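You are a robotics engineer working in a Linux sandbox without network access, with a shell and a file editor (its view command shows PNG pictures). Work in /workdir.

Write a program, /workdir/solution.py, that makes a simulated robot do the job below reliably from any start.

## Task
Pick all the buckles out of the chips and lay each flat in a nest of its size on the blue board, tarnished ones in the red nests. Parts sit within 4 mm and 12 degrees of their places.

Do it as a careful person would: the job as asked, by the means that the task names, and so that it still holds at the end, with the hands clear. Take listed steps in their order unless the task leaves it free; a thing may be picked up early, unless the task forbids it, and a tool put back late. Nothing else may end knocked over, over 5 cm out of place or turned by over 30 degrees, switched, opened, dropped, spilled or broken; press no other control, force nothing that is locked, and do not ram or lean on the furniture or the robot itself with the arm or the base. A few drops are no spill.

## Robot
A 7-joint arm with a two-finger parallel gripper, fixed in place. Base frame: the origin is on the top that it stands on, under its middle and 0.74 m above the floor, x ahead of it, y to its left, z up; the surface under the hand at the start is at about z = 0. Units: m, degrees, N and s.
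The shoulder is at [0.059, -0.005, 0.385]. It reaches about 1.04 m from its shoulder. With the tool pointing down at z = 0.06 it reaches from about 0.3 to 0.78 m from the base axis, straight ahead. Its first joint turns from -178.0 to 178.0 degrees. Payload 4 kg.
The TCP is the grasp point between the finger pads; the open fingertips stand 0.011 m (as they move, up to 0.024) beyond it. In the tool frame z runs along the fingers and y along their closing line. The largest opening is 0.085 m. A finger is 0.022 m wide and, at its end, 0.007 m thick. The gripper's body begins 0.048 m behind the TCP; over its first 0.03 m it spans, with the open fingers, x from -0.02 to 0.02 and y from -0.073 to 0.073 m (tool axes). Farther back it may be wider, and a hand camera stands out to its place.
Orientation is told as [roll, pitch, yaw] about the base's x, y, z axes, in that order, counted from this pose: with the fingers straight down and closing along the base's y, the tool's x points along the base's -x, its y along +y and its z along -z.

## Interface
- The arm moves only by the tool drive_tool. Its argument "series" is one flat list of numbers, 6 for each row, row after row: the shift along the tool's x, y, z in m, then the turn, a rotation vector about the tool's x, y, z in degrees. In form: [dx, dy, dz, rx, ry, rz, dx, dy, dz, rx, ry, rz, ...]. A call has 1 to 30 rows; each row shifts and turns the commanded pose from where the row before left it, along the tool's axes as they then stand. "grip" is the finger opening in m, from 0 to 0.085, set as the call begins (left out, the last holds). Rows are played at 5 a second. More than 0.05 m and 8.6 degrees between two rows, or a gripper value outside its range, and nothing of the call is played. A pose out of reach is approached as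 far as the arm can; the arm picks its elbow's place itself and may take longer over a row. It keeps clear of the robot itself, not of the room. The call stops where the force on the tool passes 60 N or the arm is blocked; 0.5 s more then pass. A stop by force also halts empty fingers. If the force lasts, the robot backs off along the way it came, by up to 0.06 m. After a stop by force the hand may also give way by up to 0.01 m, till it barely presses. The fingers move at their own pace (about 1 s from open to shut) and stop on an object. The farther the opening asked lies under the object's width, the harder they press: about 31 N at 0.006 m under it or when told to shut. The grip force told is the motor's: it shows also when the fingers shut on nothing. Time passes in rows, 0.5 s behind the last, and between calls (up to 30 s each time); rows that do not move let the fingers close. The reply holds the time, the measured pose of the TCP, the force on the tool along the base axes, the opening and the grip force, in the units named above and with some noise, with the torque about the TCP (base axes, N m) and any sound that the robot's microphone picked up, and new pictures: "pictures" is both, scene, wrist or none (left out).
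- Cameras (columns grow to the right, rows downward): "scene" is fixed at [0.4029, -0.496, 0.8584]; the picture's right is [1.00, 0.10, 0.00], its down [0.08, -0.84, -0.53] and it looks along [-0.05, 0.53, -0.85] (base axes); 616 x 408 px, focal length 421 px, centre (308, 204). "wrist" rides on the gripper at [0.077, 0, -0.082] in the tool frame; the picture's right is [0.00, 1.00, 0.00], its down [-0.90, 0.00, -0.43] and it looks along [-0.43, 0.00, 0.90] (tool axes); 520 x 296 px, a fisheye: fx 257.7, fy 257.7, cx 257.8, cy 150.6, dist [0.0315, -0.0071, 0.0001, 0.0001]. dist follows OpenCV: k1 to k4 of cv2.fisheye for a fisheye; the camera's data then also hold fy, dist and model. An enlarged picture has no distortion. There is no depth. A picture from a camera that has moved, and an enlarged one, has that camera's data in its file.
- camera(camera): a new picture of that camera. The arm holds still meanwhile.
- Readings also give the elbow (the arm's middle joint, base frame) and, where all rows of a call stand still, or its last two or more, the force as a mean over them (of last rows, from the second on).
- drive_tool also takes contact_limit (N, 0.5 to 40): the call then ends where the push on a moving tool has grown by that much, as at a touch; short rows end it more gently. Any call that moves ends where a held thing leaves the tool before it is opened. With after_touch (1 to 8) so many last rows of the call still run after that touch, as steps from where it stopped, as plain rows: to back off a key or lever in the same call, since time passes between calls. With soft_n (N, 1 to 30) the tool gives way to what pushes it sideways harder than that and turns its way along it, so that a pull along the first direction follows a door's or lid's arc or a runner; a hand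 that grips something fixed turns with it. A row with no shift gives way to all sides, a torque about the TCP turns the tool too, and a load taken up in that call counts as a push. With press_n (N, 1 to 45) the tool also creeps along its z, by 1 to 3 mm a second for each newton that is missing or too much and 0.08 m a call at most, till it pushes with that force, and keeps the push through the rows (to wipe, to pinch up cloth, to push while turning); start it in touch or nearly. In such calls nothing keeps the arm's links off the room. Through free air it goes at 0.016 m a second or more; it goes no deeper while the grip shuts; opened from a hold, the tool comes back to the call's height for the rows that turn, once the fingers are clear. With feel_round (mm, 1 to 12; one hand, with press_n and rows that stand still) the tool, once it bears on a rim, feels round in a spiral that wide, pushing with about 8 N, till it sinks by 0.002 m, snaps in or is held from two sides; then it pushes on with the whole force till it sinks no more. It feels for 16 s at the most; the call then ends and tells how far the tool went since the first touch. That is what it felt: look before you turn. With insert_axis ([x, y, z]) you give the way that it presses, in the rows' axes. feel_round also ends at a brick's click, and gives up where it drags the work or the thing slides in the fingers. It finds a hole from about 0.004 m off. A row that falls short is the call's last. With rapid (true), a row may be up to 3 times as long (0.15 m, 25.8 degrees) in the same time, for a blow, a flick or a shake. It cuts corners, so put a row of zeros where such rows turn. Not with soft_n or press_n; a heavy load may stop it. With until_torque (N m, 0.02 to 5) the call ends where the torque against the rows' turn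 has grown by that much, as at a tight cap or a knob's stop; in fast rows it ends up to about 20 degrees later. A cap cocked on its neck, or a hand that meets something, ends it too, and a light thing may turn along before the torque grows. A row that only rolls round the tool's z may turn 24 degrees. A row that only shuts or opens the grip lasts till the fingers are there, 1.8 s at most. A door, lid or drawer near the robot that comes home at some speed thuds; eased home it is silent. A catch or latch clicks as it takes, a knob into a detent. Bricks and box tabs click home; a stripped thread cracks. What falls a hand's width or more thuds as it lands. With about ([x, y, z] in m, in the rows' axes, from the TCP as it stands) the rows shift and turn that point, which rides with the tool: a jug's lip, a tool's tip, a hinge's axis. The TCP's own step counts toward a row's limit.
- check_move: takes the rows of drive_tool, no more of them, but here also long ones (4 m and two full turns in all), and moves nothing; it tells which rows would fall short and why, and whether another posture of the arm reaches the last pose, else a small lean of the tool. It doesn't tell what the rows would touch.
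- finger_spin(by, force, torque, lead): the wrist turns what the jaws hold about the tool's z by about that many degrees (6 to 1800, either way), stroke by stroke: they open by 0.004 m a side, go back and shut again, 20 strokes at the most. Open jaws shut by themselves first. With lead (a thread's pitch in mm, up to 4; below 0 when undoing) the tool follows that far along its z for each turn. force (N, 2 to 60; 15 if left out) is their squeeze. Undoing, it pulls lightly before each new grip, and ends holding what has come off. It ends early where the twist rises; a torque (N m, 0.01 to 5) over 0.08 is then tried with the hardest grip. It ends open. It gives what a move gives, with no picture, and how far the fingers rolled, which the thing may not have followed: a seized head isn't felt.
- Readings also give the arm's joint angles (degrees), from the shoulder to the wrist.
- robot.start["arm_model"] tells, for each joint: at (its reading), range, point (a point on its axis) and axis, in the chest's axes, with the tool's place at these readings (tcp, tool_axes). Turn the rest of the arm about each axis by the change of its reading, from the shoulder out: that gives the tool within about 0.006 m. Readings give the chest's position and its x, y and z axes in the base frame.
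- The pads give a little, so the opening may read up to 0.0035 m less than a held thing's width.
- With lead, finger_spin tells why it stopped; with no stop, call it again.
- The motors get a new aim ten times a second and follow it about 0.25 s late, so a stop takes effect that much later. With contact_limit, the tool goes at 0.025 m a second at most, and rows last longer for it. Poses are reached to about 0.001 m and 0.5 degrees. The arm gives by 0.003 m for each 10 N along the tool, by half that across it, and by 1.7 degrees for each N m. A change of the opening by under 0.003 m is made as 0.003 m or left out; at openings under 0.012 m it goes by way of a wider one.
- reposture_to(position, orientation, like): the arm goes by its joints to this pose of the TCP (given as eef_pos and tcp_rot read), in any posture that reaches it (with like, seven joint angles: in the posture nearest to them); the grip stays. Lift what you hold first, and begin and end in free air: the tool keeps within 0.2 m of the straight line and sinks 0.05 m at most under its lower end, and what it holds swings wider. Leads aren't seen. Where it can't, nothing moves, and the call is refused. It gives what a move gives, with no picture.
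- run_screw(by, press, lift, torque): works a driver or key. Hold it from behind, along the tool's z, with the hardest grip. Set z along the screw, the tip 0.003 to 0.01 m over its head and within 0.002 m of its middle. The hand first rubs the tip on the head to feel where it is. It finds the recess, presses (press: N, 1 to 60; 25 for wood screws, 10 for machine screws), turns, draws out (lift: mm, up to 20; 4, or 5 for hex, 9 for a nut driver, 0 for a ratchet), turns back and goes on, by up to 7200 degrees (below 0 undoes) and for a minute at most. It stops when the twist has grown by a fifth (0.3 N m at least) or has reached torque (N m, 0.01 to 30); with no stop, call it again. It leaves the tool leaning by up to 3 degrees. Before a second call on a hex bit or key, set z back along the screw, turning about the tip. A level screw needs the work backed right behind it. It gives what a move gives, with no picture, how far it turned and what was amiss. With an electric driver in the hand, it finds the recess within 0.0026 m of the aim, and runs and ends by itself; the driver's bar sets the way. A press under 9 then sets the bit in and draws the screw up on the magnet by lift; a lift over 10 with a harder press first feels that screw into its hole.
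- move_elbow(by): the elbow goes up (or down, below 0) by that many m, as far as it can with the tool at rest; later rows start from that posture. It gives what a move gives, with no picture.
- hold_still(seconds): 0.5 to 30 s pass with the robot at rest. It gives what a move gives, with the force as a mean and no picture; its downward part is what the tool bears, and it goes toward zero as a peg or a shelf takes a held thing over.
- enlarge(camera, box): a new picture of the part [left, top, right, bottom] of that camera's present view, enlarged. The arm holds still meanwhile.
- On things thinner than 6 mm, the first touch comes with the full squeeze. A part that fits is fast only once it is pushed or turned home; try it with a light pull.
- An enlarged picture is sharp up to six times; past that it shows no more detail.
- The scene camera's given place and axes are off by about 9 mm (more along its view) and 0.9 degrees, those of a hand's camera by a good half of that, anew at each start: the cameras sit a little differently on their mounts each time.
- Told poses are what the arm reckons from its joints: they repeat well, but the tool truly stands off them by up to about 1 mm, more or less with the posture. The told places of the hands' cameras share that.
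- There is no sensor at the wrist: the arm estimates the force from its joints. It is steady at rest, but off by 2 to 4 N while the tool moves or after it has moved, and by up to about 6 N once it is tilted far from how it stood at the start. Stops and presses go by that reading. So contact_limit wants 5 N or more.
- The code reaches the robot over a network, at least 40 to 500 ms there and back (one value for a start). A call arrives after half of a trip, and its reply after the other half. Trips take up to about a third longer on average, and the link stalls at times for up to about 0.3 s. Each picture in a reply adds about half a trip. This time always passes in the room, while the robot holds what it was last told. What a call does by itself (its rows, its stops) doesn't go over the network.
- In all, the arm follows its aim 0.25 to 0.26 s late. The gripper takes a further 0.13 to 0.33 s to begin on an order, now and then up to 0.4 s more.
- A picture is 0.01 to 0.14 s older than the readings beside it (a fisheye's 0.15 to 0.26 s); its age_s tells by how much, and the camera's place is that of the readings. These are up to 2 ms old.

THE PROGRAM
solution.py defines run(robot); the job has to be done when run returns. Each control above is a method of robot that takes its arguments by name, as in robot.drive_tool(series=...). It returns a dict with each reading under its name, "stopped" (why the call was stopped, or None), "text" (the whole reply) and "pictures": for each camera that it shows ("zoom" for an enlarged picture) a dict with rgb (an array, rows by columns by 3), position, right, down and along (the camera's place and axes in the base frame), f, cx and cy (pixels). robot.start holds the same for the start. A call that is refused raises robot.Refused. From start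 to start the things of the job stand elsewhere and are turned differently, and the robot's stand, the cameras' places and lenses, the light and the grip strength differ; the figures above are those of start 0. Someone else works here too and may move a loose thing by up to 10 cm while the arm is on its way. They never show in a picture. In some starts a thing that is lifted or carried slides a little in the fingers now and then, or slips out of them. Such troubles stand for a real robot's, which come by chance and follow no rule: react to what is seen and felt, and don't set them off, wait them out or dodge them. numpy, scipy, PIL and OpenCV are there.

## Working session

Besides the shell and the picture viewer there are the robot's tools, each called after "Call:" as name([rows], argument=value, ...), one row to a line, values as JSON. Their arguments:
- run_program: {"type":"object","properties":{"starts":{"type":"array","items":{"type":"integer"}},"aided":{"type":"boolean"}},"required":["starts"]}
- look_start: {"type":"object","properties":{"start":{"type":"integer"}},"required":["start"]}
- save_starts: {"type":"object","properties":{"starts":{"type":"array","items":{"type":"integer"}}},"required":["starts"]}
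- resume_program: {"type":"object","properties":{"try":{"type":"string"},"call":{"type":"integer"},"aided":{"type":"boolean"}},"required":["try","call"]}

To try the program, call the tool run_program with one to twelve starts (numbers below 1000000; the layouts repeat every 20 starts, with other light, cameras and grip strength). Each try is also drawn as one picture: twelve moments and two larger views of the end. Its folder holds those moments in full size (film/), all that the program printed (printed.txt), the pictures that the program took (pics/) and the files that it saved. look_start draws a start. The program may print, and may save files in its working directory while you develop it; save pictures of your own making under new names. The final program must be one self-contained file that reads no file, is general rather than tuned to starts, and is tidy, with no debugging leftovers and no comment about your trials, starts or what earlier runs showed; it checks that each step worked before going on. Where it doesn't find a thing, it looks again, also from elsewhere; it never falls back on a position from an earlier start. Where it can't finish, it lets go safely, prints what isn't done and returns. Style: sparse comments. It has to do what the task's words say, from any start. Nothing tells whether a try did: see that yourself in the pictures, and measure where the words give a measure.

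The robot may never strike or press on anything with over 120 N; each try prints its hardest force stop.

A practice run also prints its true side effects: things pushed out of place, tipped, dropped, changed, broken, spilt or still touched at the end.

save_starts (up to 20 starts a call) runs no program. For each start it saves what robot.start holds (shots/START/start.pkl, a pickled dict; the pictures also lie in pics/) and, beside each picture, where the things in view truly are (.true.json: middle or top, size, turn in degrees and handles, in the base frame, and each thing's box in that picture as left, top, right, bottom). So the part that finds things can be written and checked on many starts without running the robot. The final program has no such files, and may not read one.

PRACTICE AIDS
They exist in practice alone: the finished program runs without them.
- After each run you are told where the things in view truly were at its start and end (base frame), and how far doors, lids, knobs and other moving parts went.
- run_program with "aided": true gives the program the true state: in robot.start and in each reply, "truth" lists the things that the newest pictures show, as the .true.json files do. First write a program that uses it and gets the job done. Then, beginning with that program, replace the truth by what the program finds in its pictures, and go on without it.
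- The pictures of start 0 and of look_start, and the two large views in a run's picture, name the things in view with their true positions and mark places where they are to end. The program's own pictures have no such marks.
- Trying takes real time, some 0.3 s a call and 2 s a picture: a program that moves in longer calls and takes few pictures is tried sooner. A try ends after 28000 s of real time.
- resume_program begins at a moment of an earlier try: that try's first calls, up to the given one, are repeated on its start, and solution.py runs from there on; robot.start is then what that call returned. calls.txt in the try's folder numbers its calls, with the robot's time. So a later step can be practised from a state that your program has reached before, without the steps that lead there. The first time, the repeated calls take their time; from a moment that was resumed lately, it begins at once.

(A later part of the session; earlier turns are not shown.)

```bash
cd /workdir && cat src/h_job.py | tail -n +331; cat head.py build.py
```

```text
        note('  board off', ((room.board.pose.local(board(nest.place)) - nest.place) / MM).round(1))  # DEV
        placement = best_placement_in(room, nest, arm.held.pose, arm.opening)
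        if placement is None or placement.drop > HIGHEST_DROP:
            arm.back_out()
            return False
        note('  final drop', round(placement.drop / MM, 1), 'short', placement.short, 'gap', round(min(room.body_gap(t, arm.opening + PLAY) for t in placement.way) / MM, 1))  # DEV
        correction = np.clip(board(nest.place) - room.board.pose(nest.place), -MM, MM)
        free, far, near, release = (pose.shifted(correction) for pose in placement.way)
        on_the_way = min(between(near, far, 0.005, 6), key=lambda pose: np.linalg.norm(pose.p - arm.pose.p))
        arm.way_back = [on_the_way, far, free]
        arm.insist(arm.move_through([on_the_way, near], 0.004, rest=1, contact_limit=10))
        arm.way_back = [near, far, free]
        arm.settle(near, 0.004, 0.3 * MM, contact_limit=8)
        if placement.drop < placement.clear - 0.3 * MM:
            arm.move(release, 0.002, rest=2, contact_limit=8)
        note('  release off', ((arm.pose.p - release.p) / MM).round(1))  # DEV
        self.release(room.board.pose @ nest.seat @ resting(placement.short))
        return True

    def release(self, pose):
        arm = self.arm
        self.loose.append(arm.held.at(pose))
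        arm.held = None
        arm.grip(arm.opening + PLAY)
        arm.back_out()

    def set_down(self):
        """Lays the held buckle on the table, face up if it can be, and turned for the grip that it needs next."""
        arm, room, held = self.arm, self.room, self.arm.held
        nest = self.target(held.kind)
        next_grip = nest.grips[0][1] if nest else Grip(held.size, 90, 0, 0, SIZES[held.size][2] / 2)
        for side in (Pose(), FLIPPED):
            hold = held.pose @ side
            excess = np.clip(flat_lean(hold), -48, 62) - flat_lean(hold)
            if abs(excess) < 78:
                break
            next_grip = Grip(held.size, 90, 62, 0, SIZES[held.size][2] / 2)
        tipped = Pose(hold.p, about('y', -excess) @ hold.R)
        options = []
        for (x, y), yaw in itertools.product(STATIONS, range(0, 360, 15)):
            lying = Pose(room.board.pose((x, y, SIZES[held.size][2] / 2)), about('z', yaw))
            tool, regrip = lying @ tipped.inverse(), lying @ next_grip.tool
            if (all(apart(other.pose.p, lying.p) > 0.07 for other in self.loose) and within_reach(tool)
                    and room.admits(regrip, next_grip.width + 0.03)):
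                span = np.linalg.norm(wrist_of(regrip) - SHOULDER)
                cost = (abs(winding(tool) - arm.wound) / 150 + abs(winding(regrip) - winding(tool)) / 150
                        + abs(span - 0.45) / 0.1 + 5 * (not 25 < winding(regrip) < 345)
                        + 5 * (apart(arm.tip, lying.p) < 0.06))
                options.append((cost, len(options), lying, tool))
        hand = Hand.at(arm.opening + PLAY)
        for _, _, lying, tool in sorted(options)[:60:3]:
            points = np.vstack([tool(hand.soles), tool(held.pose(held.shape.rim)), tool(hand.body) - 0.005 * UP])
            tool = tool.shifted((room.rise(points) + 0.5 * MM) * UP)
            hover = tool.shifted(0.035 * UP)
            if room.admits(tool, arm.opening + PLAY) and arm.travel(hover, [tool]):
                note('  set down', 'excess', round(excess), 'flat lean', round(flat_lean(hold)))  # DEV
                arm.way_back = [hover]
                arm.insist(arm.move(tool.shifted(0.006 * UP), 0.012))
                arm.move(tool, 0.002, rest=2, contact_limit=8)
                self.release(lying @ side)
                return
        raise Setback('no place to lay it down')

    def shove(self, buckle, nest, lying):
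        """Pushes a buckle that lies short of its nest toward it with the shut fingers."""
        arm, room = self.arm, self.room
        if not (lying.p[1] > 1.5 * MM and abs(lying.p[0]) < 0.008 and abs(lying.yaw) < 30 and lying.tilt < 40
                and lying.p[2] > 1.5 * MM):
            return False
        seat, half = room.board.pose @ nest.seat, SIZES[nest.size][1] / 2
        steer = np.clip(half * np.radians(lying.yaw) + lying.p[0], -0.005, 0.005)
        contact, tail = lying((steer, half, 0)), lying(buckle.shape.rim)[:, 1].max()
        low = np.clip(seat(contact)[2] - 2.5 * MM, REST + SIZES[nest.size][2] + 0.3 * MM, WALL_TOP - 0.3 * MM)
        start = np.r_[seat((contact[0], tail + 0.005 + 0.5 * max(seat(contact)[2] - WALL_TOP, 0), 0))[:2], low]
        ends = [np.r_[seat((steer, max(half + spare * MM, tail - 0.016), 0))[:2], WALL_TOP + MM] for spare in (0.5, 1.5, 2.5)]
        way = arm.reach(((way[0], way[1:], 0), (*way, end))
                        for end in ends for way in itertools.islice(shove_ways(room, start, end), 0, 9, 3))
        if not way:
            return False
        free, far, above, first, final, end = way
        short = seat.local(end)[1] - half
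        note('  shove', round(tail / MM, 1), 'to', round((short + half) / MM, 1), 'low', round(low / MM, 1), 'lean', np.degrees(np.linalg.norm(lean_and_heading(free.R)[0])).round(), 'skew', round(wrap(lean_and_heading(free.R)[1] - seat.yaw - 90)), 'gap', round(room.body_gap(final, 0) / MM, 1))  # DEV
        buckle.guesses = [buckle.pose] + [seat @ resting(s) for s in (short - 0.004, short + 0.004)]
        buckle.pose, buckle.shoves, buckle.tries = seat @ resting(short), buckle.shoves + 1, buckle.tries - 1
        arm.way_back = [far, free]
        arm.insist(arm.move_through([far, above], rest=1))
        arm.way_back = [above, far, free]
        arm.settle(above)
        arm.skim(first, final)
        arm.back_out()
        return True

    # -------- keeping order

    def put_back(self):
        """Lets go of whatever the fingers hold low over a free part of the tray."""
        arm, tray = self.arm, self.room.tray.pose
        spots = [tray((x, y, CHIP_TOP)) for x in np.linspace(-0.11, 0.11, 5) for y in (-0.07, 0, 0.07)]
        spots.sort(key=lambda spot: (any(apart(spot, b.pose.p) < 0.06 for b in self.loose), apart(spot, arm.tip)))
        below = arm.held.pose(arm.held.shape.rim)[:, 2].max() if arm.held else 0
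        for spot, turn_by in itertools.product(spots[:4], (0, 90, -90)):
            height = max(below, fingertip(arm.opening)) + 0.01
            if arm.travel(Pose(spot + height * UP, aimed(lean_and_heading(arm.pose.R)[1] + turn_by))):
                break
        held, arm.held = arm.held, None
        if held:
            held.clean = False
            self.loose.append(held.at((arm.pose @ held.pose).at_height(CHIP_TOP)))
        arm.grip(arm.opening + 0.02)
        arm.move(arm.pose.shifted(0.03 * UP))

    def return_chip(self, chip, twist):
        """Takes a chip off the table with a light grip, since a hard one shoots it away."""
        arm, room = self.arm, self.room
        near = stray_chips(arm.look_at(chip.p, 0.16, 0.045), chip.p, 0.035, self.loose)
        for chip, turn_by in itertools.product(sorted(near, key=lambda c: apart(c.p, chip.p))[:1], (0, 180, 90, 270)):
            tool = Pose(chip.at_height(fingertip(0.01) + 1.2 * MM).p, aimed(chip.yaw + twist + turn_by))
            hover = tool.shifted(0.03 * UP)
            if (room.rise(tool(Hand.at(0.03).tips)) < 0 and room.admits(tool, 0.03) and 15 < winding(tool) < 345
                    and arm.travel(hover, [tool], 0.03)):
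                arm.way_back = [hover]
                arm.move(tool, 0.005, rest=2, contact_limit=10)
                for opening in np.arange(0.0186, 0.002, -0.0032):
                    arm.grip(opening)
                    if arm.reply['grip_force'] > 2.5:
                        break
                note('  chip', (chip.p / MM).round(), 'asked', round(opening / MM, 1), 'width', round(arm.opening / MM, 1), arm.reply['grip_force'])  # DEV
                arm.back_out()
                note('  lifted', round(arm.opening / MM, 1), arm.reply['grip_force'])  # DEV
                if arm.reply['grip_force'] > 1:
                    self.put_back()
                return

    def tidy(self):
        """Puts chips that came along with a buckle back in the tray; tells whether none is left."""
        self.littered = False
        for x in (0.33, 0.52):
            centre = self.room.board.pose((x, -0.25, 0))
            for twist in (0, 0, 90, 45) * 3:
                chips = [chip for chip in stray_chips(self.arm.look_at(centre, 0.32, 0.15), centre, 0.14, self.loose)
                         if all(apart(chip.p, buckle.pose.p) > 0.05 for buckle in self.loose)]
                note('TIDY', [(c.p / MM).round() for c in chips])  # DEV
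                if not chips:
                    break
                for chip in chips:
                    self.attempt(self.return_chip, chip, twist)
            else:
                return False
        return True

    def recover(self):
        """Gets the hand empty and into free air."""
        arm = self.arm
        place, lost = arm.tip, arm.lost
        if lost:
            arm.held = None
        arm.way_back, way = [], arm.way_back
        if way:
            arm.move_through(way, 0.006, contact_limit=15)
        if arm.held:
            self.put_back()
        elif lost:
            self.scan_round(place)

    def attempt(self, step, *arguments):
        try:
            if self.arm.flipped:
                self.arm.straighten()
            return step(*arguments)
        except Setback as setback:
            note('SETBACK', str(setback)[:100])  # DEV
        for _ in range(3):
            try:
                return self.recover()
            except Setback as setback:
                note('SETBACK again', str(setback)[:100])  # DEV

    def work(self):
        while self.open_nests():
            buckles = [buckle for buckle in self.loose if buckle.tries < MOST_TRIES and not self.has_to_wait(buckle)]
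            if not buckles or self.steps > MOST_STEPS:
                return
            self.steps += 1
            buckle = min(buckles, key=lambda b: (b.tries // 6, self.room.tray.holds(b.pose.p), b.misses,
                                                 KINDS.index(b.kind), -b.score))
            if self.littered and not self.on_table(buckle):
                self.attempt(self.tidy)
            note('HANDLE', buckle, 'open', len(self.open_nests()))  # DEV
            self.attempt(self.handle, buckle)

    def recheck(self):
        """Looks at every seated buckle once more."""
        self.loose = [buckle for buckle in self.loose if not self.room.tray.holds(buckle.pose.p)]
        for nest in self.room.board.nests:
            buckle, nest.buckle = nest.buckle, None
            buckle.tries = 0
            self.loose.append(buckle)
            self.attempt(self.handle, buckle)
        self.work()

    def retire(self):
        arm = self.arm
        if arm.held:
            arm.held = None
            arm.grip(arm.opening + PLAY)
        heading = lean_and_heading(arm.pose.R)[1]
        if not any(arm.travel(Pose(self.room.tray.pose((0, -0.05, 0.25)), aimed(heading + turn_by)), grip=WIDE_OPEN)
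                   for turn_by in (0, 90, -90)):
            arm.move(arm.pose.shifted(0.05 * UP), contact_limit=10)

    def run(self):
        try:
            self.find_kit()
        except Setback as setback:
            print(f'Nothing was done: {setback}.')
            return
        for round_number in range(6):
            self.attempt(self.look_for_buckles, round_number)
            self.work()
            if not self.open_nests():
                self.recheck()
            if not self.open_nests():
                break
        tidy = self.attempt(self.tidy)
        self.attempt(self.retire)
        if self.open_nests():
            print('Not done: no buckle is seated in these nests:', ', '.join(nest.kind for nest in self.open_nests()))
        if not tidy:
            print('Not done: chips may still lie on the table.')


def run(robot):
    Job(robot).run()
import pickle
import numpy as np
from scipy.spatial.transform import Rotation as Rot

R0 = np.diag([-1.0, 1.0, -1.0])

def rot_of(r):
    return Rot.from_euler('xyz', r['tcp_rot'], degrees=True).as_matrix() @ R0

def down(yaw, lean=0.0):
    return Rot.from_euler('z', yaw, degrees=True).as_matrix() @ R0 @ Rot.from_euler('y', lean, degrees=True).as_matrix()

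def euler(R):
    return [float(x) for x in Rot.from_matrix(R @ R0).as_euler('xyz', degrees=True)]

LOG = open('log.txt', 'w')
def print(*a):
    LOG.write(' '.join(str(x) for x in a) + '\n'); LOG.flush()

def tip(w):
    return 0.011 + 0.05715 * (np.sqrt(1 - (w / 0.1143 - 0.0924) ** 2) - 0.759)

class Arm:
    def __init__(s, robot):
        s.robot = robot; s.r = robot.start
        s.p = np.array(s.r['eef_pos']); s.R = rot_of(s.r)
    def rows(s, p, R, step=0.04):
        p = np.array(p, float)
        rv = Rot.from_matrix(s.R.T @ R).as_rotvec()
        n = max(1, int(np.ceil(max(np.linalg.norm(p - s.p) / step, np.degrees(np.linalg.norm(rv)) / 8))))
        rows = []
        for i in range(n):
            Ri = s.R @ Rot.from_rotvec(rv * i / n).as_matrix()
            rows += list(Ri.T @ (p - s.p) / n) + list(np.degrees(rv) / n)
        return [float(x) for x in rows]
    def go(s, p, R, step=0.04, hold=1, **kw):
        p = np.array(p, float)
        s.r = r = s.robot.drive_tool(series=s.rows(p, R, step) + [0.0] * 6 * hold, **kw)
        s.p, s.R = p, R
        print('go', p.round(4), '->', r['eef_pos'], r['tcp_rot'], 'F', r['force'], 'w', r['width'], r['grip_force'], 'q', r['joint angles'], r['stopped'])
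        if r['stopped']:
            s.p = np.array(r['eef_pos']); s.R = rot_of(r)
        return r
    def cam(s, c, R, **kw):
        return s.go(np.array(c) - R @ np.array([0.077, 0, -0.082]), R, **kw)
import sys, glob, re
DEV = '''
import time as _time
_LOG = []
def note(*a):
    if not _LOG: _LOG.extend([open('log.txt', 'w'), _time.time()])
    _LOG[0].write('%4d ' % (_time.time() - _LOG[1]) + ' '.join(str(x) for x in a) + '\\n'); _LOG[0].flush()
    if _time.time() - _LOG[1] > LIMIT: raise KeyboardInterrupt
LIMIT = 3600
def truth(job, point, nest=None):
    things = [k for k in job.arm.shot.get('truth') or [] if apart(k['centre'], point) < 0.03]
    if not things: return ''
    k = min(things, key=lambda k: np.linalg.norm(k['centre'] - point))
    if nest: return f"| TRUE {((job.room.board.pose @ nest.seat).local(k['centre']) / MM).round(1)} yaw {wrap(k['yaw'] - job.room.board.pose.yaw):.0f} tilt {k['tilt']} z {k['foot_top_z']}"
    return f"| true {k['name'][:4]} {(np.array(k['centre']) / MM).round()} yaw {k['yaw']} tilt {k['tilt']}"
np.set_printoptions(suppress=True, linewidth=200, legacy='1.25')
'''
TAIL = '''
_run = run
def run(robot):
    try: _run(robot)
    except KeyboardInterrupt: print('TIME LIMIT')
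    except Exception:
        import traceback; open('error.txt', 'w').write(traceback.format_exc()); print('CRASH', traceback.format_exc().splitlines()[-1])
'''
parts = sorted(glob.glob('/workdir/src/[a-y]_*.py'))
text = ''.join(open(p).read() for p in parts)
mode = sys.argv[1] if len(sys.argv) > 1 else 'dev'
if mode == 'final':
    open('/workdir/solution.py', 'w').write(''.join(l for l in text.splitlines(True) if '# DEV' not in l))
else:
    open('/workdir/core.py', 'w').write(text + '\n\ndef note(*a): print(*a)\nnp.set_printoptions(suppress=True, linewidth=200, legacy="1.25")\n')
    if mode != 'core':
        open('/workdir/solution.py', 'w').write(text + DEV + (open(mode).read() if mode != 'dev' else '') + TAIL)
```

```bash
cd /workdir && cat src/e_buckle.py; cat x_hard.py; grep -E '^ *[0-9]+ +at ' runs/018_start66/log.txt | sed -n '1,40p' | sed -E 's/ F \[.*\] w [0-9.]+ [0-9.]+//' | cut -c1-150
```

```text
# ---------------------------------------------------------------- buckles

# Outline and slots of the large buckle in mm: half width, ends along y, corner radii. The tab is at +y.
CONTOURS = [(22.3, -26.5, 26.5, 8.1, 13.7), (15.2, 6.1, 11.15, 2.2, 2.2),
            (16.3, -4.3, 1.1, 2.2, 2.2), (16.2, -21.3, -9.3, 3.2, 3.2)]
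METAL_CONTRAST = 0.035
MAP_STEP = 0.7 * MM
FLIPPED = Pose(R=about('y', 180))


class Shape:
    """The edges of a buckle, which is a slightly arched plate."""

    def __init__(self, size):
        loops = [rounded(*contour, 1.8) for contour in CONTOURS]
        flat = np.vstack([points for points, _ in loops])
        normals = np.vstack([n * (1 if i == 0 else -1) for i, (_, n) in enumerate(loops)])
        along = flat[:, 1] / 26.5
        self.scale = SIZES[size][0] / 45
        self.upper = np.c_[flat, 2.4 - 2.0 * along ** 2 - 0.63 * along ** 4] * self.scale
        self.lower = self.upper - 2.7 * self.scale * UP
        self.normals = np.c_[normals, np.zeros(len(flat))]
        self.tangents = np.cross(UP, self.normals)
        self.outer = np.arange(len(flat)) < len(loops[0][0])
        self.metal = self.upper - 1.6 * self.scale * self.normals
        self.rim = np.vstack([self.upper[self.outer], self.lower[self.outer]])


SHAPES = {size: Shape(size) for size in SIZES}


class Buckle:
    def __init__(self, size, pose):
        self.size, self.pose, self.shape = size, pose, SHAPES[size]
        self.score, self.covered, self.tarnish = 0.0, 0.0, 0.0
        self.tries, self.misses, self.shoves, self.guesses = 0, 0, 0, []
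        self.clean = False  # known to be face up and free of chips

    def exposed(self, view):
        """Which edge points the picture could show, and which of them are not under a chip."""
        metal = self.pose(self.shape.metal)
        shown = view.shows(metal) & view.shows(self.pose(self.shape.upper))
        return shown, shown & (view.sample(view.colour('chip'), view.project(metal)) < 0.5)

    def faces(self, view):
        shape = self.shape
        return (shape.upper, shape.lower) if self.pose.local(view.pose.p)[2] > 0 else (shape.lower, shape.upper)

    def edges(self, view):
        near, far = self.faces(view)
        free = self.exposed(view)[1]
        wall = free & ((unit(self.pose.local(view.pose.p) - far) * self.shape.normals).sum(1) > 0.25)
        return np.vstack([near[free], far[wall]]), np.vstack([self.shape.tangents[free], self.shape.tangents[wall]])

    def fit(self, views, reaches, shift=0.003, depth=0.003, tilt=0.2):
        edges = [(view, view.pose, *self.edges(view)) for view in views]

        def moved(x):
            return Pose(self.pose.p + x[:3], turn(x[3:]) @ self.pose.R)

        def model(x):
            pose = moved(x)
            return [(view, camera, pose(points), tangents @ pose.R.T) for view, camera, points, tangents in edges]

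        self.pose = moved(fit_edges(model, np.zeros(6), [shift, shift, depth, tilt, tilt, 0.15],
                                    np.array(reaches) * MM, METAL_CONTRAST))
        return self.judge(views)

    def judge(self, views):
        """Scores the pose from below 0 to about 1 by the edges that the pictures show at it."""
        scores, covered, tarnish = [], [], []
        for view in views:
            shown, free = self.exposed(view)
            tangents = self.shape.tangents[free] @ self.pose.R.T
            near, far = (edge_support(view, self.pose(face[free]), tangents, METAL_CONTRAST) for face in self.faces(view))
            wall = (unit(self.pose.local(view.pose.p)) * self.shape.normals[free]).sum(1) > 0
            support = np.where(wall, np.maximum(near, (near + 2 * far) / 3), near)
            scores.append((1.4 * (support - 0.3).sum() - 0.08 * (shown & ~free).sum()) / max(shown.sum(), 0.7 * len(shown)))
            covered.append(1 - free.sum() / max(shown.sum(), 1))
            tarnish.append(view.sample(view.colour('tarnish'), view.project(self.pose(self.shape.metal[free]))).mean()
                         if free.any() else 0)
        self.score, self.covered, self.tarnish = np.mean(scores), np.mean(covered), np.mean(tarnish)
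        return self

    def at(self, pose):
        moved = copy.copy(self)
        moved.pose = pose
        return moved

    def refit(self, views, **spread):
        return self.at(self.pose).fit(views, (1.5, 1.0, 0.8), **spread).fit(views, (0.6, 0.5, 0.4), **spread)

    @property
    def face_up(self):
        return self.pose.R[2, 2] > 0

    @property
    def frame(self):
        """The pose with z on the side that is up."""
        return self.pose if self.face_up else self.pose @ FLIPPED

    @property
    def kind(self):
        return 'tarnished' if self.size == 'small' and self.tarnish > 0.055 else self.size

    def __repr__(self):  # DEV
        return f'<{self.kind} {(self.pose.p / MM).round(1)} yaw {self.pose.yaw:.1f} tilt {self.pose.tilt:.1f} s {self.score:.2f} c {self.covered:.2f} b {self.tarnish:.2f}>'  # DEV


def direction_field(view, grid):
    """The picture's edges on the grid, as strength times the cosine and sine of twice their direction."""
    pixels = view.project(grid)
    blur = max(0.5, 0.35 * np.linalg.norm(pixels[1, 0] - pixels[0, 0]))
    image = view.sample(cv2.GaussianBlur(np.log(view.rgb + 20), (0, 0), blur), pixels)
    gy, gx = np.gradient(image, axis=(0, 1))
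    field = np.dstack([(gx * gx - gy * gy).mean(2), 2 * (gx * gy).mean(2)])
    energy = (gx * gx + gy * gy).mean(2)
    field /= (energy + 0.15 * cv2.GaussianBlur(energy, (0, 0), 2) + 0.05 ** 2)[..., None]
    coloured = np.maximum(view.colour('chip'), view.colour('board'))
    open_to_view = view.shows(grid.reshape(-1, 3)).reshape(grid.shape[:2])
    return field * (open_to_view * (1 - cv2.erode(view.sample(coloured, pixels), np.ones((3, 3)))))[..., None]


def templates(size, slanted):
    """Maps from a buckle's plane to the grid, for all turns and, if slanted, foreshortenings."""
    squeezes = [(1, 0)] + [(0.87, a) for a in range(0, 180, 45)] * slanted + [(0.74, a) for a in range(0, 180, 30)] * slanted
    for (factor, direction), yaw in itertools.product(squeezes, range(0, 360, 6 if size == 'small' else 5)):
        along = about('z', direction)[:2, 0]
        yield (np.eye(2) - (1 - factor) * np.outer(along, along)) @ about('z', yaw)[:2, :2]


def poses_for(shape, mapping, centre, eye):
    """The level pose for a plain turn, else the two tilted ones that look like the mapping from the eye."""
    u, factors, vt = np.linalg.svd(mapping)
    level = np.eye(3)
    level[:2, :2] = u @ vt
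    if factors[1] > 0.99:
        return [Pose(centre - shape.scale * UP, level)]
    sight, axis = unit(eye - centre), np.r_[u[:, 0], 0]
    facing = turn(swing(UP, sight))
    slant = np.arccos(np.clip(factors[1] * np.sqrt(1 - (sight[:2] @ u[:, 1]) ** 2), 0, 1))
    return [Pose(centre - shape.scale * UP, facing @ turn(axis * s * slant) @ level) for s in (-1, 1)]


def search(view, centre, half, sizes, slanted=('small',), places=12, choices=2):
    """The buckles that the picture shows round the centre, the clearest first."""
    grid = floor_grid(centre, half + 0.036, MAP_STEP, centre[2])
    count, side = len(grid), fft.next_fast_len(len(grid), True)
    spectrum = fft.rfft2(cv2.GaussianBlur(direction_field(view, grid), (0, 0), 0.7).astype(np.float32).transpose(2, 0, 1), (side, side))
    margin = int(0.036 / MAP_STEP)
    inner = (slice(margin, count - margin),) * 2
    proposals = []
    for size in sizes:
        shape, mappings = SHAPES[size], list(templates(size, size in slanted))
        best, which = np.full((2, count - 2 * margin, count - 2 * margin), -1.0), np.zeros((2, *grid[inner].shape[:2]), int)
        for index, mapping in enumerate(mappings):
            tangents = unit(shape.tangents[:, :2] @ mapping.T)
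            column, row = np.round(-shape.upper[:, :2] @ mapping.T / MAP_STEP).astype(int).T
            stamp = np.zeros((2, side, side), np.float32)
            stamp[:, row, column] = tangents[:, 1] ** 2 - tangents[:, 0] ** 2, -2 * tangents[:, 0] * tangents[:, 1]
            score = fft.irfft2((spectrum * fft.rfft2(stamp)).sum(0), (side, side))[inner] / len(tangents)
            layer = int(np.linalg.det(mapping) < 0.99)
            which[layer][score > best[layer]] = index
            np.maximum(best[layer], score, out=best[layer])
        for scores, indices in zip(best, which):
            for row, column in zip(*np.nonzero((scores == cv2.dilate(scores, np.ones((5, 5)))) & (scores > 0.09))):
                proposals.append((scores[row, column] * (shape.scale / MM) ** 0.5, size,
                                  mappings[indices[row, column]], grid[inner][row, column]))
    proposals.sort(key=lambda proposal: -proposal[0])
    found, tried = [], []
    for _, size, mapping, place in proposals:
        if len(tried) >= places * choices:
            break
        if (sum(apart(place, other) < 0.012 for other in tried) >= choices
                or any(b.score > 0.55 and apart(place, b.pose.p) < 0.6 * SIZES[b.size][1] for b in found)):
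            continue
        tried.append(place)
        for pose in poses_for(SHAPES[size], mapping, place, view.pose.p):
            found.append(Buckle(size, pose).fit([view], (1.3, 1.0, 0.8), depth=0.002))
            found[-1].fit([view], (0.7, 0.5), depth=0.002)
    return distinct(found)


def find_held(view, expected):
    """The buckle in the fingers, which may have slid and swung between the pads."""
    points, tangents = (part[::2] for part in (expected.shape.upper, expected.shape.tangents))
    shifts = np.array([(x, 0, z) for x in range(-8, 9) for z in range(-6, 9, 2)]) * MM @ view.tool.R.T
    seen = expected.exposed(view)[0][::2]
    proposals = []
    for pitch in range(-35, 36, 7):
        pose = Pose(expected.pose.p, turn(view.tool.R[:, 1] * np.radians(pitch)) @ expected.pose.R)
        _, normals = view.outline(pose(points[seen]), tangents[seen] @ pose.R.T)
        strength = view.edge_strength(view.project(pose(points[seen]) + shifts[:, None]), normals)
        support = (strength ** 2 / (strength ** 2 + METAL_CONTRAST ** 2)).sum(1)
        proposals += [(support[i], pose.shifted(shifts[i])) for i in np.argsort(support)[-2:]]
    poses = [expected.pose] + [pose for _, pose in sorted(proposals, key=lambda proposal: -proposal[0])[:4]]
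    return max((expected.at(pose).refit([view], depth=0.002) for pose in poses), key=lambda buckle: buckle.score)


def stray_chips(view, centre, half, buckles=()):
    """Chips on the table round the centre, as poses with y across their least width."""
    grid = floor_grid(centre, half, MM, 0.004)
    pixels, points = view.project(grid), grid.reshape(-1, 3)
    redness, seen = view.sample(view.colour('redness'), pixels), view.shows(points).reshape(grid.shape[:2])
    odd = ~seen | (redness > np.median(redness) + 0.065) | (redness < np.median(redness) - 0.16)
    for buckle in buckles:
        outline = cv2.convexHull(view.project(buckle.pose(1.12 * buckle.shape.rim)).astype(np.int32))
        odd &= view.sample(cv2.fillConvexPoly(np.zeros(view.rgb.shape[:2], np.float32), outline, 1), pixels) < 0.5
    odd = cv2.morphologyEx(odd.astype(np.uint8), cv2.MORPH_OPEN, np.ones((3, 3)))
    odd |= view.sample(view.colour('chip'), pixels) > 0.5
    count, labels = cv2.connectedComponents(np.pad(odd, 1, constant_values=1))
    chips = []
    for label in range(2, count):
        blob = grid[labels[1:-1, 1:-1] == label]
        if 25 < len(blob) and np.ptp(blob, axis=0).max() < 0.04:
            R = min((about('z', yaw) for yaw in range(0, 180, 6)), key=lambda R: np.ptp(blob @ R[:, 1]))
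            chips.append(Pose(R @ ((blob @ R).min(0) + (blob @ R).max(0)) / 2, R))
    return chips


def distinct(buckles):
    kept = []
    for buckle in sorted(buckles, key=lambda b: -b.score):
        if all(apart(buckle.pose.p, k.pose.p) > 0.35 * (SIZES[k.size][0] + SIZES[buckle.size][0]) for k in kept):
            kept.append(buckle)
    return kept


LIMIT = 1900
def run(robot):
    job = Job(robot); job.find_kit(); room = job.room
    hard = [i for i in range(8) if nest_grips(room, room.board.nests[i]) and room.board.nests[i].grips[0][0] > 5]
    keep = set(hard) | {i + 4 for i in hard if i < 4 and room.board.nests[i].grips[0][0] > 10}
    note('KEEP', keep)
    for i, nest in enumerate(room.board.nests):
        if i not in keep: nest.buckle = Buckle(nest.size, room.board.pose @ nest.seat)
    job.survey_tray()
    job.loose = [b for b in job.loose if b.score > 0.4 and job.open_nests(b.kind)]
    job.work()
    job.retire()
    print('open', [room.board.nests.index(n) for n in job.open_nests()])
   0     at [ 0.5433 -0.0032  0.3404] [0.0, -0.1, 0.0] h 360 q [-37  45 -71  82  42  82 146] e [-0.2  0.   0.4] 
   2     at [0.4299 0.274  0.3205] [-0.1, -0.3, -83.7] h 240 q [  7  33 -47  90  25  69  37] e [-0.1 -0.   0.5] 
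   5     at [0.4301 0.2742 0.3202] [-0.1, -0.1, -143.1] h 180 q [ 16  28 -31  90  16  66 -14] e [0.1 0.2 0.2] 
   8     at [0.4304 0.2739 0.3199] [0.0, 0.0, 166.5] h 130 q [ 23  26 -20  90  10  65 -58] e [ 0.4 -0.1 -0.1] 
  14     at [0.1305 0.2745 0.1661] [0.3, 0.5, 174.0] h 98 q [  63   25  -17  134   20   23 -103] e [-0.3 -0.7  0. ] 
  17     at [0.0869 0.303  0.1643] [-0.1, 5.3, -95.9] h 179 q [ 58  29 -35 136  50  22 -52] e [-0.5  0.1  0. ] 
  20     at [0.0764 0.3434 0.1608] [-4.9, -0.2, -5.9] h 267 q [ 47  51 -63 118  55  55  32] e [-0.2 -0.5 -0. ] 
  22     at [0.0652 0.3841 0.1571] [-0.2, 15.5, 83.7] h 355 q [ 49  71 -78 100  59  84 121] e [-0.7 -0.7 -0.2] 
  25     at [0.1734 0.3205 0.1666] [-0.2, 0.7, -5.7] h 284 q [ 26  50 -68 123  61  53  43] e [-0.3 -0.4  0.5] 
  32     at [0.0686 0.3765 0.3498] [0.0, -4.7, 74.7] h 345 q [  36   48 -100  105   52   85  110] e [-0.7 -0.5  0.3] 
  35     at [0.1398 0.3609 0.3497] [3.3, 0.2, -15.5] h 267 q [ 22  32 -84 105  36  71  49] e [-0.1 -0.3 -0.2] 
  37     at [0.2104 0.3449 0.3502] [-0.3, 2.7, -105.2] h 189 q [ 21  20 -59 104  19  64 -11] e [-0.2 -0.5 -0. ] 
  39     at [0.2794 0.3301 0.3459] [-5.4, -1.4, 164.8] h 111 q [ 25  16 -36 103   7  59 -78] e [-0.3 -0.4  0.1] 
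  40     at [0.3341 0.3189 0.3342] [0.2, -14.5, 89.7] h 48 q [  25   14  -20  107   -8   50 -130] e [-0.7 -0.5  0. ] 
  45     at [0.2252 0.3039 0.2652] [-2.9, 0.1, 178.3] h 118 q [ 30  19 -38 118  15  45 -78] e [-0.4 -0.7 -0.3] 
  46     at [0.1151 0.2888 0.1968] [0.2, -8.7, -92.8] h 187 q [ 42  37 -55 122  38  51 -34] e [-1.3 -0.9 -0. ] 
  48     at [0.0066 0.2745 0.1279] [-20.3, -1.8, -4.2] h 257 q [ 58  64 -67 117  53  66  21] e [-0.5 -0.4 -0.3] 
  49     at [-0.0279  0.2673  0.0937] [-27.5, 24.7, 38.7] h 304 q [ 63  83 -71 102  52  84  69] e [-0.3 -0.9  0.3] 
  51     at [-0.0268  0.2661  0.0816] [-25.8, 41.8, 53.9] h 324 q [ 87  66 -21  92   9  72 133] e [-0.9 -0.4  0.1] 
  52     at [-0.0243  0.2643  0.0696] [-10.9, 59.4, 77.1] h 344 q [ 85  77 -25  81  11  86 151] e [-0.  -0.5 -0. ] 
  54     at [-0.0238  0.2643  0.0656] [-0.2, 63.8, 89.8] h 351 q [ 91  78 -14  77   3  89 166] e [-0.1  0.  -0. ] 
  55     at [-0.0242  0.2305  0.0477] [-0.3, 63.7, 89.7] h 350 q [ 87  80 -21  83   9  83 160] e [-0.4 -0.8  0.1] 
  56     at [-0.0244  0.2307  0.0464] [-0.3, 63.7, 89.7] h 350 q [ 87  80 -21  83   9  83 160] e [-0.6 -0.6 -0.2] 
  57     at [-0.0242  0.2306  0.0478] [-0.3, 63.7, 89.7] h 350 q [ 87  80 -21  83   9  83 160] e [-0.4 -0.7  0.2] 
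  57     at [-0.0242  0.2306  0.0477] [-0.3, 63.7, 89.7] h 350 q [ 87  80 -21  83   9  83 160] e [-0.4 -0.7 -0.5] 
  58     at [-0.0245  0.2305  0.0486] [-0.3, 63.7, 89.7] h 350 q [ 87  80 -21  83   9  83 160] e [-0.7 -0.8 -0.2] 
  58     at [-0.0242  0.2306  0.0496] [-0.3, 63.7, 89.7] h 350 q [ 87  80 -21  83   9  83 160] e [-0.4 -0.7  0.2] 
  60     at [-0.0243  0.2268  0.0492] [-0.3, 63.7, 89.7] h 350 q [ 86  80 -21  84   9  82 159] e [-0.5 -0.5 -0.2] 
  60     at [-0.0244  0.227   0.0466] [-0.3, 63.7, 89.7] h 350 q [ 86  80 -21  84   9  82 160] e [-0.6 -0.3 -0. ] 
  61     at [-0.0245  0.2312  0.0469] [-0.3, 63.7, 89.7] h 350 q [ 87  80 -22  83   9  83 160] e [-0.7 -0.1  0.3] 
  62     at [-0.0237  0.229   0.0475] [-0.3, 63.7, 89.7] h 350 q [ 86  80 -22  83   9  83 160] e [ 0.1 -0.3 -0.1] 
  63     at [-0.0244  0.2287  0.043 ] [-0.3, 63.7, 89.7] h 350 q [ 86  80 -22  83   9  83 159] e [-0.6 -0.6 -0.1] 
  64     at [-0.024   0.2233  0.0434] [0.4, 63.1, 90.0] h 350 q [ 86  80 -22  85   9  81 159] e [-0.1  6.   0.3] 
  65     at [-0.0245  0.2244  0.0432] [0.4, 64.0, 90.2] h 351 q [ 86  80 -22  84   9  82 159] e [-0.7 -0.9  0.1] 
  67     at [-0.0244  0.2286  0.048 ] [0.4, 64.0, 90.2] h 351 q [ 87  80 -21  83   8  83 160] e [-0.6 -0.7  0.4] 
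  67     at [-0.0243  0.2285  0.0444] [0.4, 64.0, 90.2] h 351 q [ 87  80 -21  83   8  83 160] e [-0.5 -0.8  0.3] 
  69     at [-0.0242  0.2223  0.0448] [0.3, 63.3, 90.0] h 350 q [ 86  80 -21  85   9  81 160] e [-0.3  5.   0.7] 
  70     at [-0.0239  0.2241  0.0442] [0.4, 64.0, 90.2] h 351 q [ 86  80 -21  84   9  82 160] e [-0.1 -1.2  0.1] 
  71     at [-0.024   0.2285  0.0484] [0.4, 64.0, 90.2] h 351 q [ 86  80 -21  83   8  83 160] e [-0.2 -0.8  0.8] 
  71     at [-0.024   0.2285  0.0457] [0.4, 64.0, 90.2] h 351 q [ 86  80 -21  83   9  83 160] e [-0.2 -0.8  1. ] 
```

```bash
cd /workdir && cat runs/01[5-8]*/log.txt | grep -E '^ *[0-9]+ +at ' | sed -E 's/.* w [0-9.]+ [0-9.-]+ ?(e \[[^]]*\])? ?//' | sed -E 's/[0-9]+(\.[0-9]+)?/N/g' | sort | uniq -c | sort -rn | head; ls runs/018_start76; sed -n '60,72p' runs/018_start76/calls.txt | cut -c1-250; grep -n -A8 'in aim \[-0.  18' runs/018_start76/log.txt | cut -c1-220
```

```text
   8097 
    122 stopped in row N: the force on the tool changed by as much as was asked; the commanded pos
     36 stopped in row N: the force on the tool changed by as much as was asked; the commanded po
     32 stopped in row N: the held thing left the tool; the commanded pose is now the measured one
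      3 stopped in row N: the held thing left the tool; the commanded pose is now the measured on
      2 stopped in row N: the arm was blocked (forearm on something outside); the commanded pose i
      1 stopped in row N: the force on the tool passed its limit at N N (the readings are from af
calls.txt
film
film.png
log.txt
pics
printed.txt
solution.py
60 113.0 s drive_tool
61 115.3 s drive_tool
62 117.1 s drive_tool
63 118.8 s drive_tool
64 121.2 s drive_tool
65 123.4 s drive_tool
66 125.3 s drive_tool
67 126.8 s drive_tool
68 129.2 s drive_tool
69 131.5 s drive_tool
70 133.1 s drive_tool
71 135.0 s drive_tool
72 137.4 s drive_tool
114: 100 P in aim [-0.  18.  26.5] got [ 0.2 17.6 26.7] F [-1.6  1.3 -1.3] gap 0.8 
115- 101     at [-0.0246  0.206   0.0472] [-0.2, 63.9, 89.5] h 350 q [ 86  79 -21  88   9  79 159] F [-1.6, 0.8, -1.4] w 0.0 17.5 e [-0.5  0.6  0.1] 
116- 101 P in aim [ 0.  16.  26.5] got [-0.5 16.6 26.5] F [-1.6  0.8 -1.4] gap 1.0 
117- 102     at [-0.0246  0.2059  0.0472] [-0.2, 64.0, 89.5] h 350 q [ 86  79 -21  88   9  79 159] F [-1.4, 0.9, -1.4] w 0.0 17.0 e [-0.5  2.5  0.1] 
118- 102 P in aim [ 0.  14.  26.5] got [-0.5 16.5 26.5] F [-1.4  0.9 -1.4] gap 1.0 
119- 103     at [-0.0237  0.2372  0.0483] [-0.2, 64.0, 89.6] h 351 q [ 87  80 -21  82   8  84 160] F [0.3, 1.2, -0.4] w 0.0 17.6 e [0.3 2.8 0.7] 
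120- 103 P out aim [-0. 45. 27.] got [ 0.3 47.8 27.6] F [ 0.3  1.2 -0.4] gap 12.4 
121- 104     at [-0.0241  0.267   0.0663] [-0.2, 63.9, 89.6] h 351 q [ 87  79 -21  76   8  90 160] F [-1.1, 1.5, -2.7] w 0.0 17.8 e [-0.1  2.6  0.7] 
122- 105     at [-0.0243  0.2647  0.0679] [0.2, 57.8, 90.0] h 351 q [ 86  75 -22  83   9  83 160] F [-0.6, 1.8, -0.2] w 0.0 16.9 e [-0.3  2.5  0.6] 
```

```bash
cd /workdir && cat runs/01[5-8]*/log.txt | grep 'check:' | sed -E 's/^ *[0-9]+ +//' | sed -E 's/[0-9]+(\.[0-9]+)?/N/g' | cut -c1-150 | sort | uniq -c | sort -rn | head -8; cat runs/01[5-8]*/log.txt | grep 'check:' | grep -oE 'by 0\.[0-9]+ m' | sort | uniq -c | head -8;  cat runs/01[5-8]*/log.txt | grep 'check:' | sed -n '1p;5p;20p;40p' | cut -c1-220; cat src/d_kit.py | sed -n '1,75p;215,275p'
```

```text
    124 check: row N, N, N, N, N (row N: the arm would meet the robot's body; short by N m and N degrees; another posture of the arm reaches the last pose)
     77 check: row N, N, N, N, N, N (row N: the arm would meet the robot's body; short by N m and N degrees; another posture of the arm reaches the last pose)
     77 check: row N, N, N, N (row N: the arm would meet the robot's body; short by N m and N degrees; another posture of the arm reaches the last pose)
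     76 check: row N (row N: the arm would meet the robot's body; short by N m and N degrees; another posture of the arm reaches the last pose)
     50 check: row N, N, N, N, N, N, N (row N: the arm would meet the robot's body; short by N m and N degrees; another posture of the arm reaches the last po
     48 check: row N, N, N (row N: the arm would meet the robot's body; short by N m and N degrees; another posture of the arm reaches the last pose)
     39 check: row N, N (row N: the arm would meet the robot's body; short by N m and N degrees; another posture of the arm reaches the last pose)
     30 check: row N, N, N, N, N, N, N, N (row N: the arm would meet the robot's body; short by N m and N degrees; another posture of the arm reaches the last
      6 by 0.0 m
     65 by 0.001 m
    104 by 0.002 m
     79 by 0.003 m
     49 by 0.004 m
     44 by 0.005 m
     52 by 0.006 m
     37 by 0.007 m
 887     check: row 1, 2, 3, 4, 5, 6, 7, 8, 9, 10, 11, 12, 13, 14, 15, 16, 17, 18, 19 (row 1: the arm would meet the robot's body; short by 0.01 m and 4.0 degrees; another post
 613     check: row 3, 4, 5, 6, 7, 8, 9, 10, 11, 12, 13, 14, 15, 16, 17, 18, 19, 20, 21, 22, 23, 24, 25, 26, 27, 28, 29, 30 (row 3: the arm would meet the robot's body; short b
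 717     check: row 20, 21, 22, 23, 24, 25, 26, 27, 28, 29, 30 (row 20: the arm would meet the robot's body; short by 0.01 m and 14.0 degrees; another posture of the arm reache
 436     check: row 27, 28, 29, 30 (row 27: the arm would meet the robot's body; short by 0.001 m and 5.0 degrees; another posture of the arm reaches the last pose)
# ---------------------------------------------------------------- board and tray

SIZES = {'small': np.array([28.0, 33.0, 4.0]) * MM, 'medium': np.array([35.0, 41.3, 5.0]) * MM,
         'large': np.array([45.0, 53.1, 6.0]) * MM}
BOARD_HALF = np.array([0.1495, 0.129])
BOARD_TOP, SEAT, REST, WALL_TOP = 0.0114, 0.0163, 0.018, 0.0242
NEST_PITCH = 0.0722
NEST_ROWS = [('small', -0.09395), ('small', -0.04197), ('medium', 0.01615), ('large', 0.0865)]
RELIEF_CELLS = 1240
BOARD_CONTRAST = 0.02
TRAY_HALF, TRAY_RIM, TRAY_FLOOR, CHIP_TOP = np.array([0.1825, 0.139]), 0.036, 0.002, 0.018


class Nest:
    def __init__(self, size, x, y, red):
        self.size, self.red = size, red
        self.place = np.array([x, y, 0.0])
        self.seat = Pose(self.place + (REST + SIZES[size][2] / 2) * UP)
        self.kind = 'tarnished' if red else size
        self.buckle, self.tries, self.grips = None, 0, None
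        width, length, _ = SIZES[size] / 2
        outer, end, gap, pad = width + 4.37 * MM, length + 4.45 * MM, 0.55 * length, width - 3.25 * MM
        self.half = np.array([outer, end])
        top, stub, wall, bevel = 2.15 * MM, 3.76 * MM, 3.47 * MM, WALL_TOP - 3.3 * MM
        self.boxes = [box((-pad, pad), (-length, length), (0, SEAT))]
        lines = []
        for s in (-1, 1):
            self.boxes += [box((-outer, outer), (s * end, s * (end - top)), (0, WALL_TOP)),
                           box((-outer, outer), (s * end, s * (end - wall)), (0, bevel))]
            for y, z, half in ((end, WALL_TOP, outer), (end - top, WALL_TOP, pad), (end, BOARD_TOP, outer),
                               (end - wall, SEAT, pad)):
                lines.append(((-0.9 * half, s * y, z), (0.9 * half, s * y, z), 8))
            lines.append(((s * pad, -gap, SEAT), (s * pad, gap, SEAT), 8))
            for t in (-1, 1):
                self.boxes += [box((t * outer, t * (outer - top)), (s * gap, s * end), (0, WALL_TOP)),
                               box((t * outer, t * (outer - stub)), (s * gap, s * end), (0, bevel))]
                for x, z in ((outer, WALL_TOP), (outer - top, WALL_TOP), (outer - stub, BOARD_TOP), (outer, BOARD_TOP)):
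                    lines.append(((t * x, s * (gap + MM), z), (t * x, s * (end - 4.5 * MM), z), 4))
                lines.append(((t * (outer - 0.6 * MM), s * gap, WALL_TOP), (t * (outer - 1.4 * MM), s * gap, WALL_TOP), 2))
        self.boxes = [b + self.place for b in self.boxes]
        self.points = np.vstack([np.linspace(a, b, n) for a, b, n in lines]) + self.place
        self.tangents = np.vstack([[unit(np.subtract(b, a))] * n for a, b, n in lines])


class Board:
    """The board's x runs along its rows of nests, its y from the small nests to the large."""

    def __init__(self, pose):
        self.pose = pose
        self.nests = [Nest(size, (column - 1.5) * NEST_PITCH, y, row == 0 and column >= 2)
                      for row, (size, y) in enumerate(NEST_ROWS) for column in range(4)]
        self.relief = np.zeros((RELIEF_CELLS, RELIEF_CELLS), np.float32)
        for corners in [np.array([(*-BOARD_HALF, 0), (*BOARD_HALF, BOARD_TOP)])] + [b for n in self.nests for b in n.boxes]:
            (x0, y0), (x1, y1) = self.cells(corners + [[-0.4 * MM], [0.4 * MM]])
            self.relief[x0:x1 + 1, y0:y1 + 1] = np.maximum(self.relief[x0:x1 + 1, y0:y1 + 1], corners[1, 2])

    @staticmethod
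    def cells(local):
        return np.clip(local[:, :2] / (0.25 * MM) + RELIEF_CELLS / 2, 0, RELIEF_CELLS - 1).astype(int)

    def height(self, points):
        return self.relief[tuple(self.cells(self.pose.local(points)).T)]

    @classmethod
    def find(cls, views):
        grid = floor_grid((0.2, 0), 0.7, 0.005, SEAT)
        blue, seen = colour_map(views, 'blue', grid)
        red = colour_map(views, 'red', grid)[0]
        red_nests = [n for n in cls(Pose()).nests if n.red]

        def pattern(x, y):
            beyond = np.maximum(abs(x) - BOARD_HALF[0], abs(y) - BOARD_HALF[1])
            nests = sum((abs(x - n.place[0]) < n.half[0]) & (abs(y - n.place[1]) < n.half[1]) for n in red_nests)
            return (beyond < 0) * (1.0 - nests) - 2.0 * ((beyond > 0) & (beyond < 0.02)), 8.0 * nests

    def align(self, views):
        self.half = 0.212
        lean = about('x', -21)
        lower = [((x, 0, 0), (0, 0, 1)) for x in np.linspace(-0.2, 0.2, 40)]
        sides = [((s * self.half, 0, z), (-s, 0, 0)) for s in (-1, 1) for z in np.linspace(0.01, 0.16, 20)]
        points, inward = (np.array(part) @ lean.T for part in zip(*lower, *sides))
        for step, count in ((0.005, 22), (0.002, 5)):
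            tries = [self.foot.nudged(np.array([x, y, 0, 0, 0, 5 * yaw]) * step)
                     for x, y, yaw in itertools.product(range(-count, count + 1), range(-5, 6), range(-3, 4))]
            self.foot = best_outline(tries, points, 0.004 * inward, views)

    def gap(self, points):
        x, y, z = self.pose.local(points).T
        outside = np.array([abs(x) - self.half, -y, z - 0.305])
        return np.linalg.norm(np.maximum(outside, 0), axis=0) + np.minimum(outside.max(0), 0)


class Room:
    """What is known of the things that the hand has to keep clear of."""

    def __init__(self):
        self.board = self.tray = self.sheet = None

    def ground(self, points):
        """The height of the table, tray or board under the points."""
        tray = np.where(self.tray.holds(points, 0.011), TRAY_FLOOR, TRAY_RIM * self.tray.holds(points, -0.002))
        return np.maximum(tray, self.board.height(points))

    def rise(self, points):
        """How far the points have to rise to be above the ground."""
        return (self.ground(points) - points[:, 2]).max()

    def gap(self, points):
        gap = np.minimum(base_gap(points), points[:, 2])
        if self.tray:
            beyond = (np.abs(self.tray.pose.local(points)[:, :2]) - TRAY_HALF).max(1)
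            gap = np.minimum.reduce([gap, np.maximum(np.abs(beyond + 0.004) - 0.004, points[:, 2] - TRAY_RIM),
                                     np.maximum(beyond, points[:, 2] - CHIP_TOP - 0.008)])
        if self.board:
            local = self.board.pose.local(points)
            gap = np.minimum.reduce([gap, box_gap(local, box((-0.14, 0.14), (-0.12, 0.12), (0, WALL_TOP))),
                                     box_gap(local, np.array([(*-BOARD_HALF, 0), (*BOARD_HALF, BOARD_TOP)])),
                                     self.sheet.gap(points), 0.355 - local[:, 1], local[:, 0] + 0.35])
        return gap

    def body_gap(self, tool, opening):
        """The room round all of the hand but the fingers, which only have to keep off the robot."""
        hand = Hand.at(opening)
        return min((self.gap(tool(hand.body)) - hand.radii).min(), base_gap(tool(hand.fingers)).min())

    def clearance(self, tool, opening, load=np.zeros((0, 3))):
        return min(self.body_gap(tool, opening), self.gap(tool(np.vstack([Hand.at(opening).fingers, load]))).min())

    def admits(self, tool, *openings):
        return within_reach(tool) and all(self.body_gap(tool, opening) > 2.2 * MM for opening in openings)
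```

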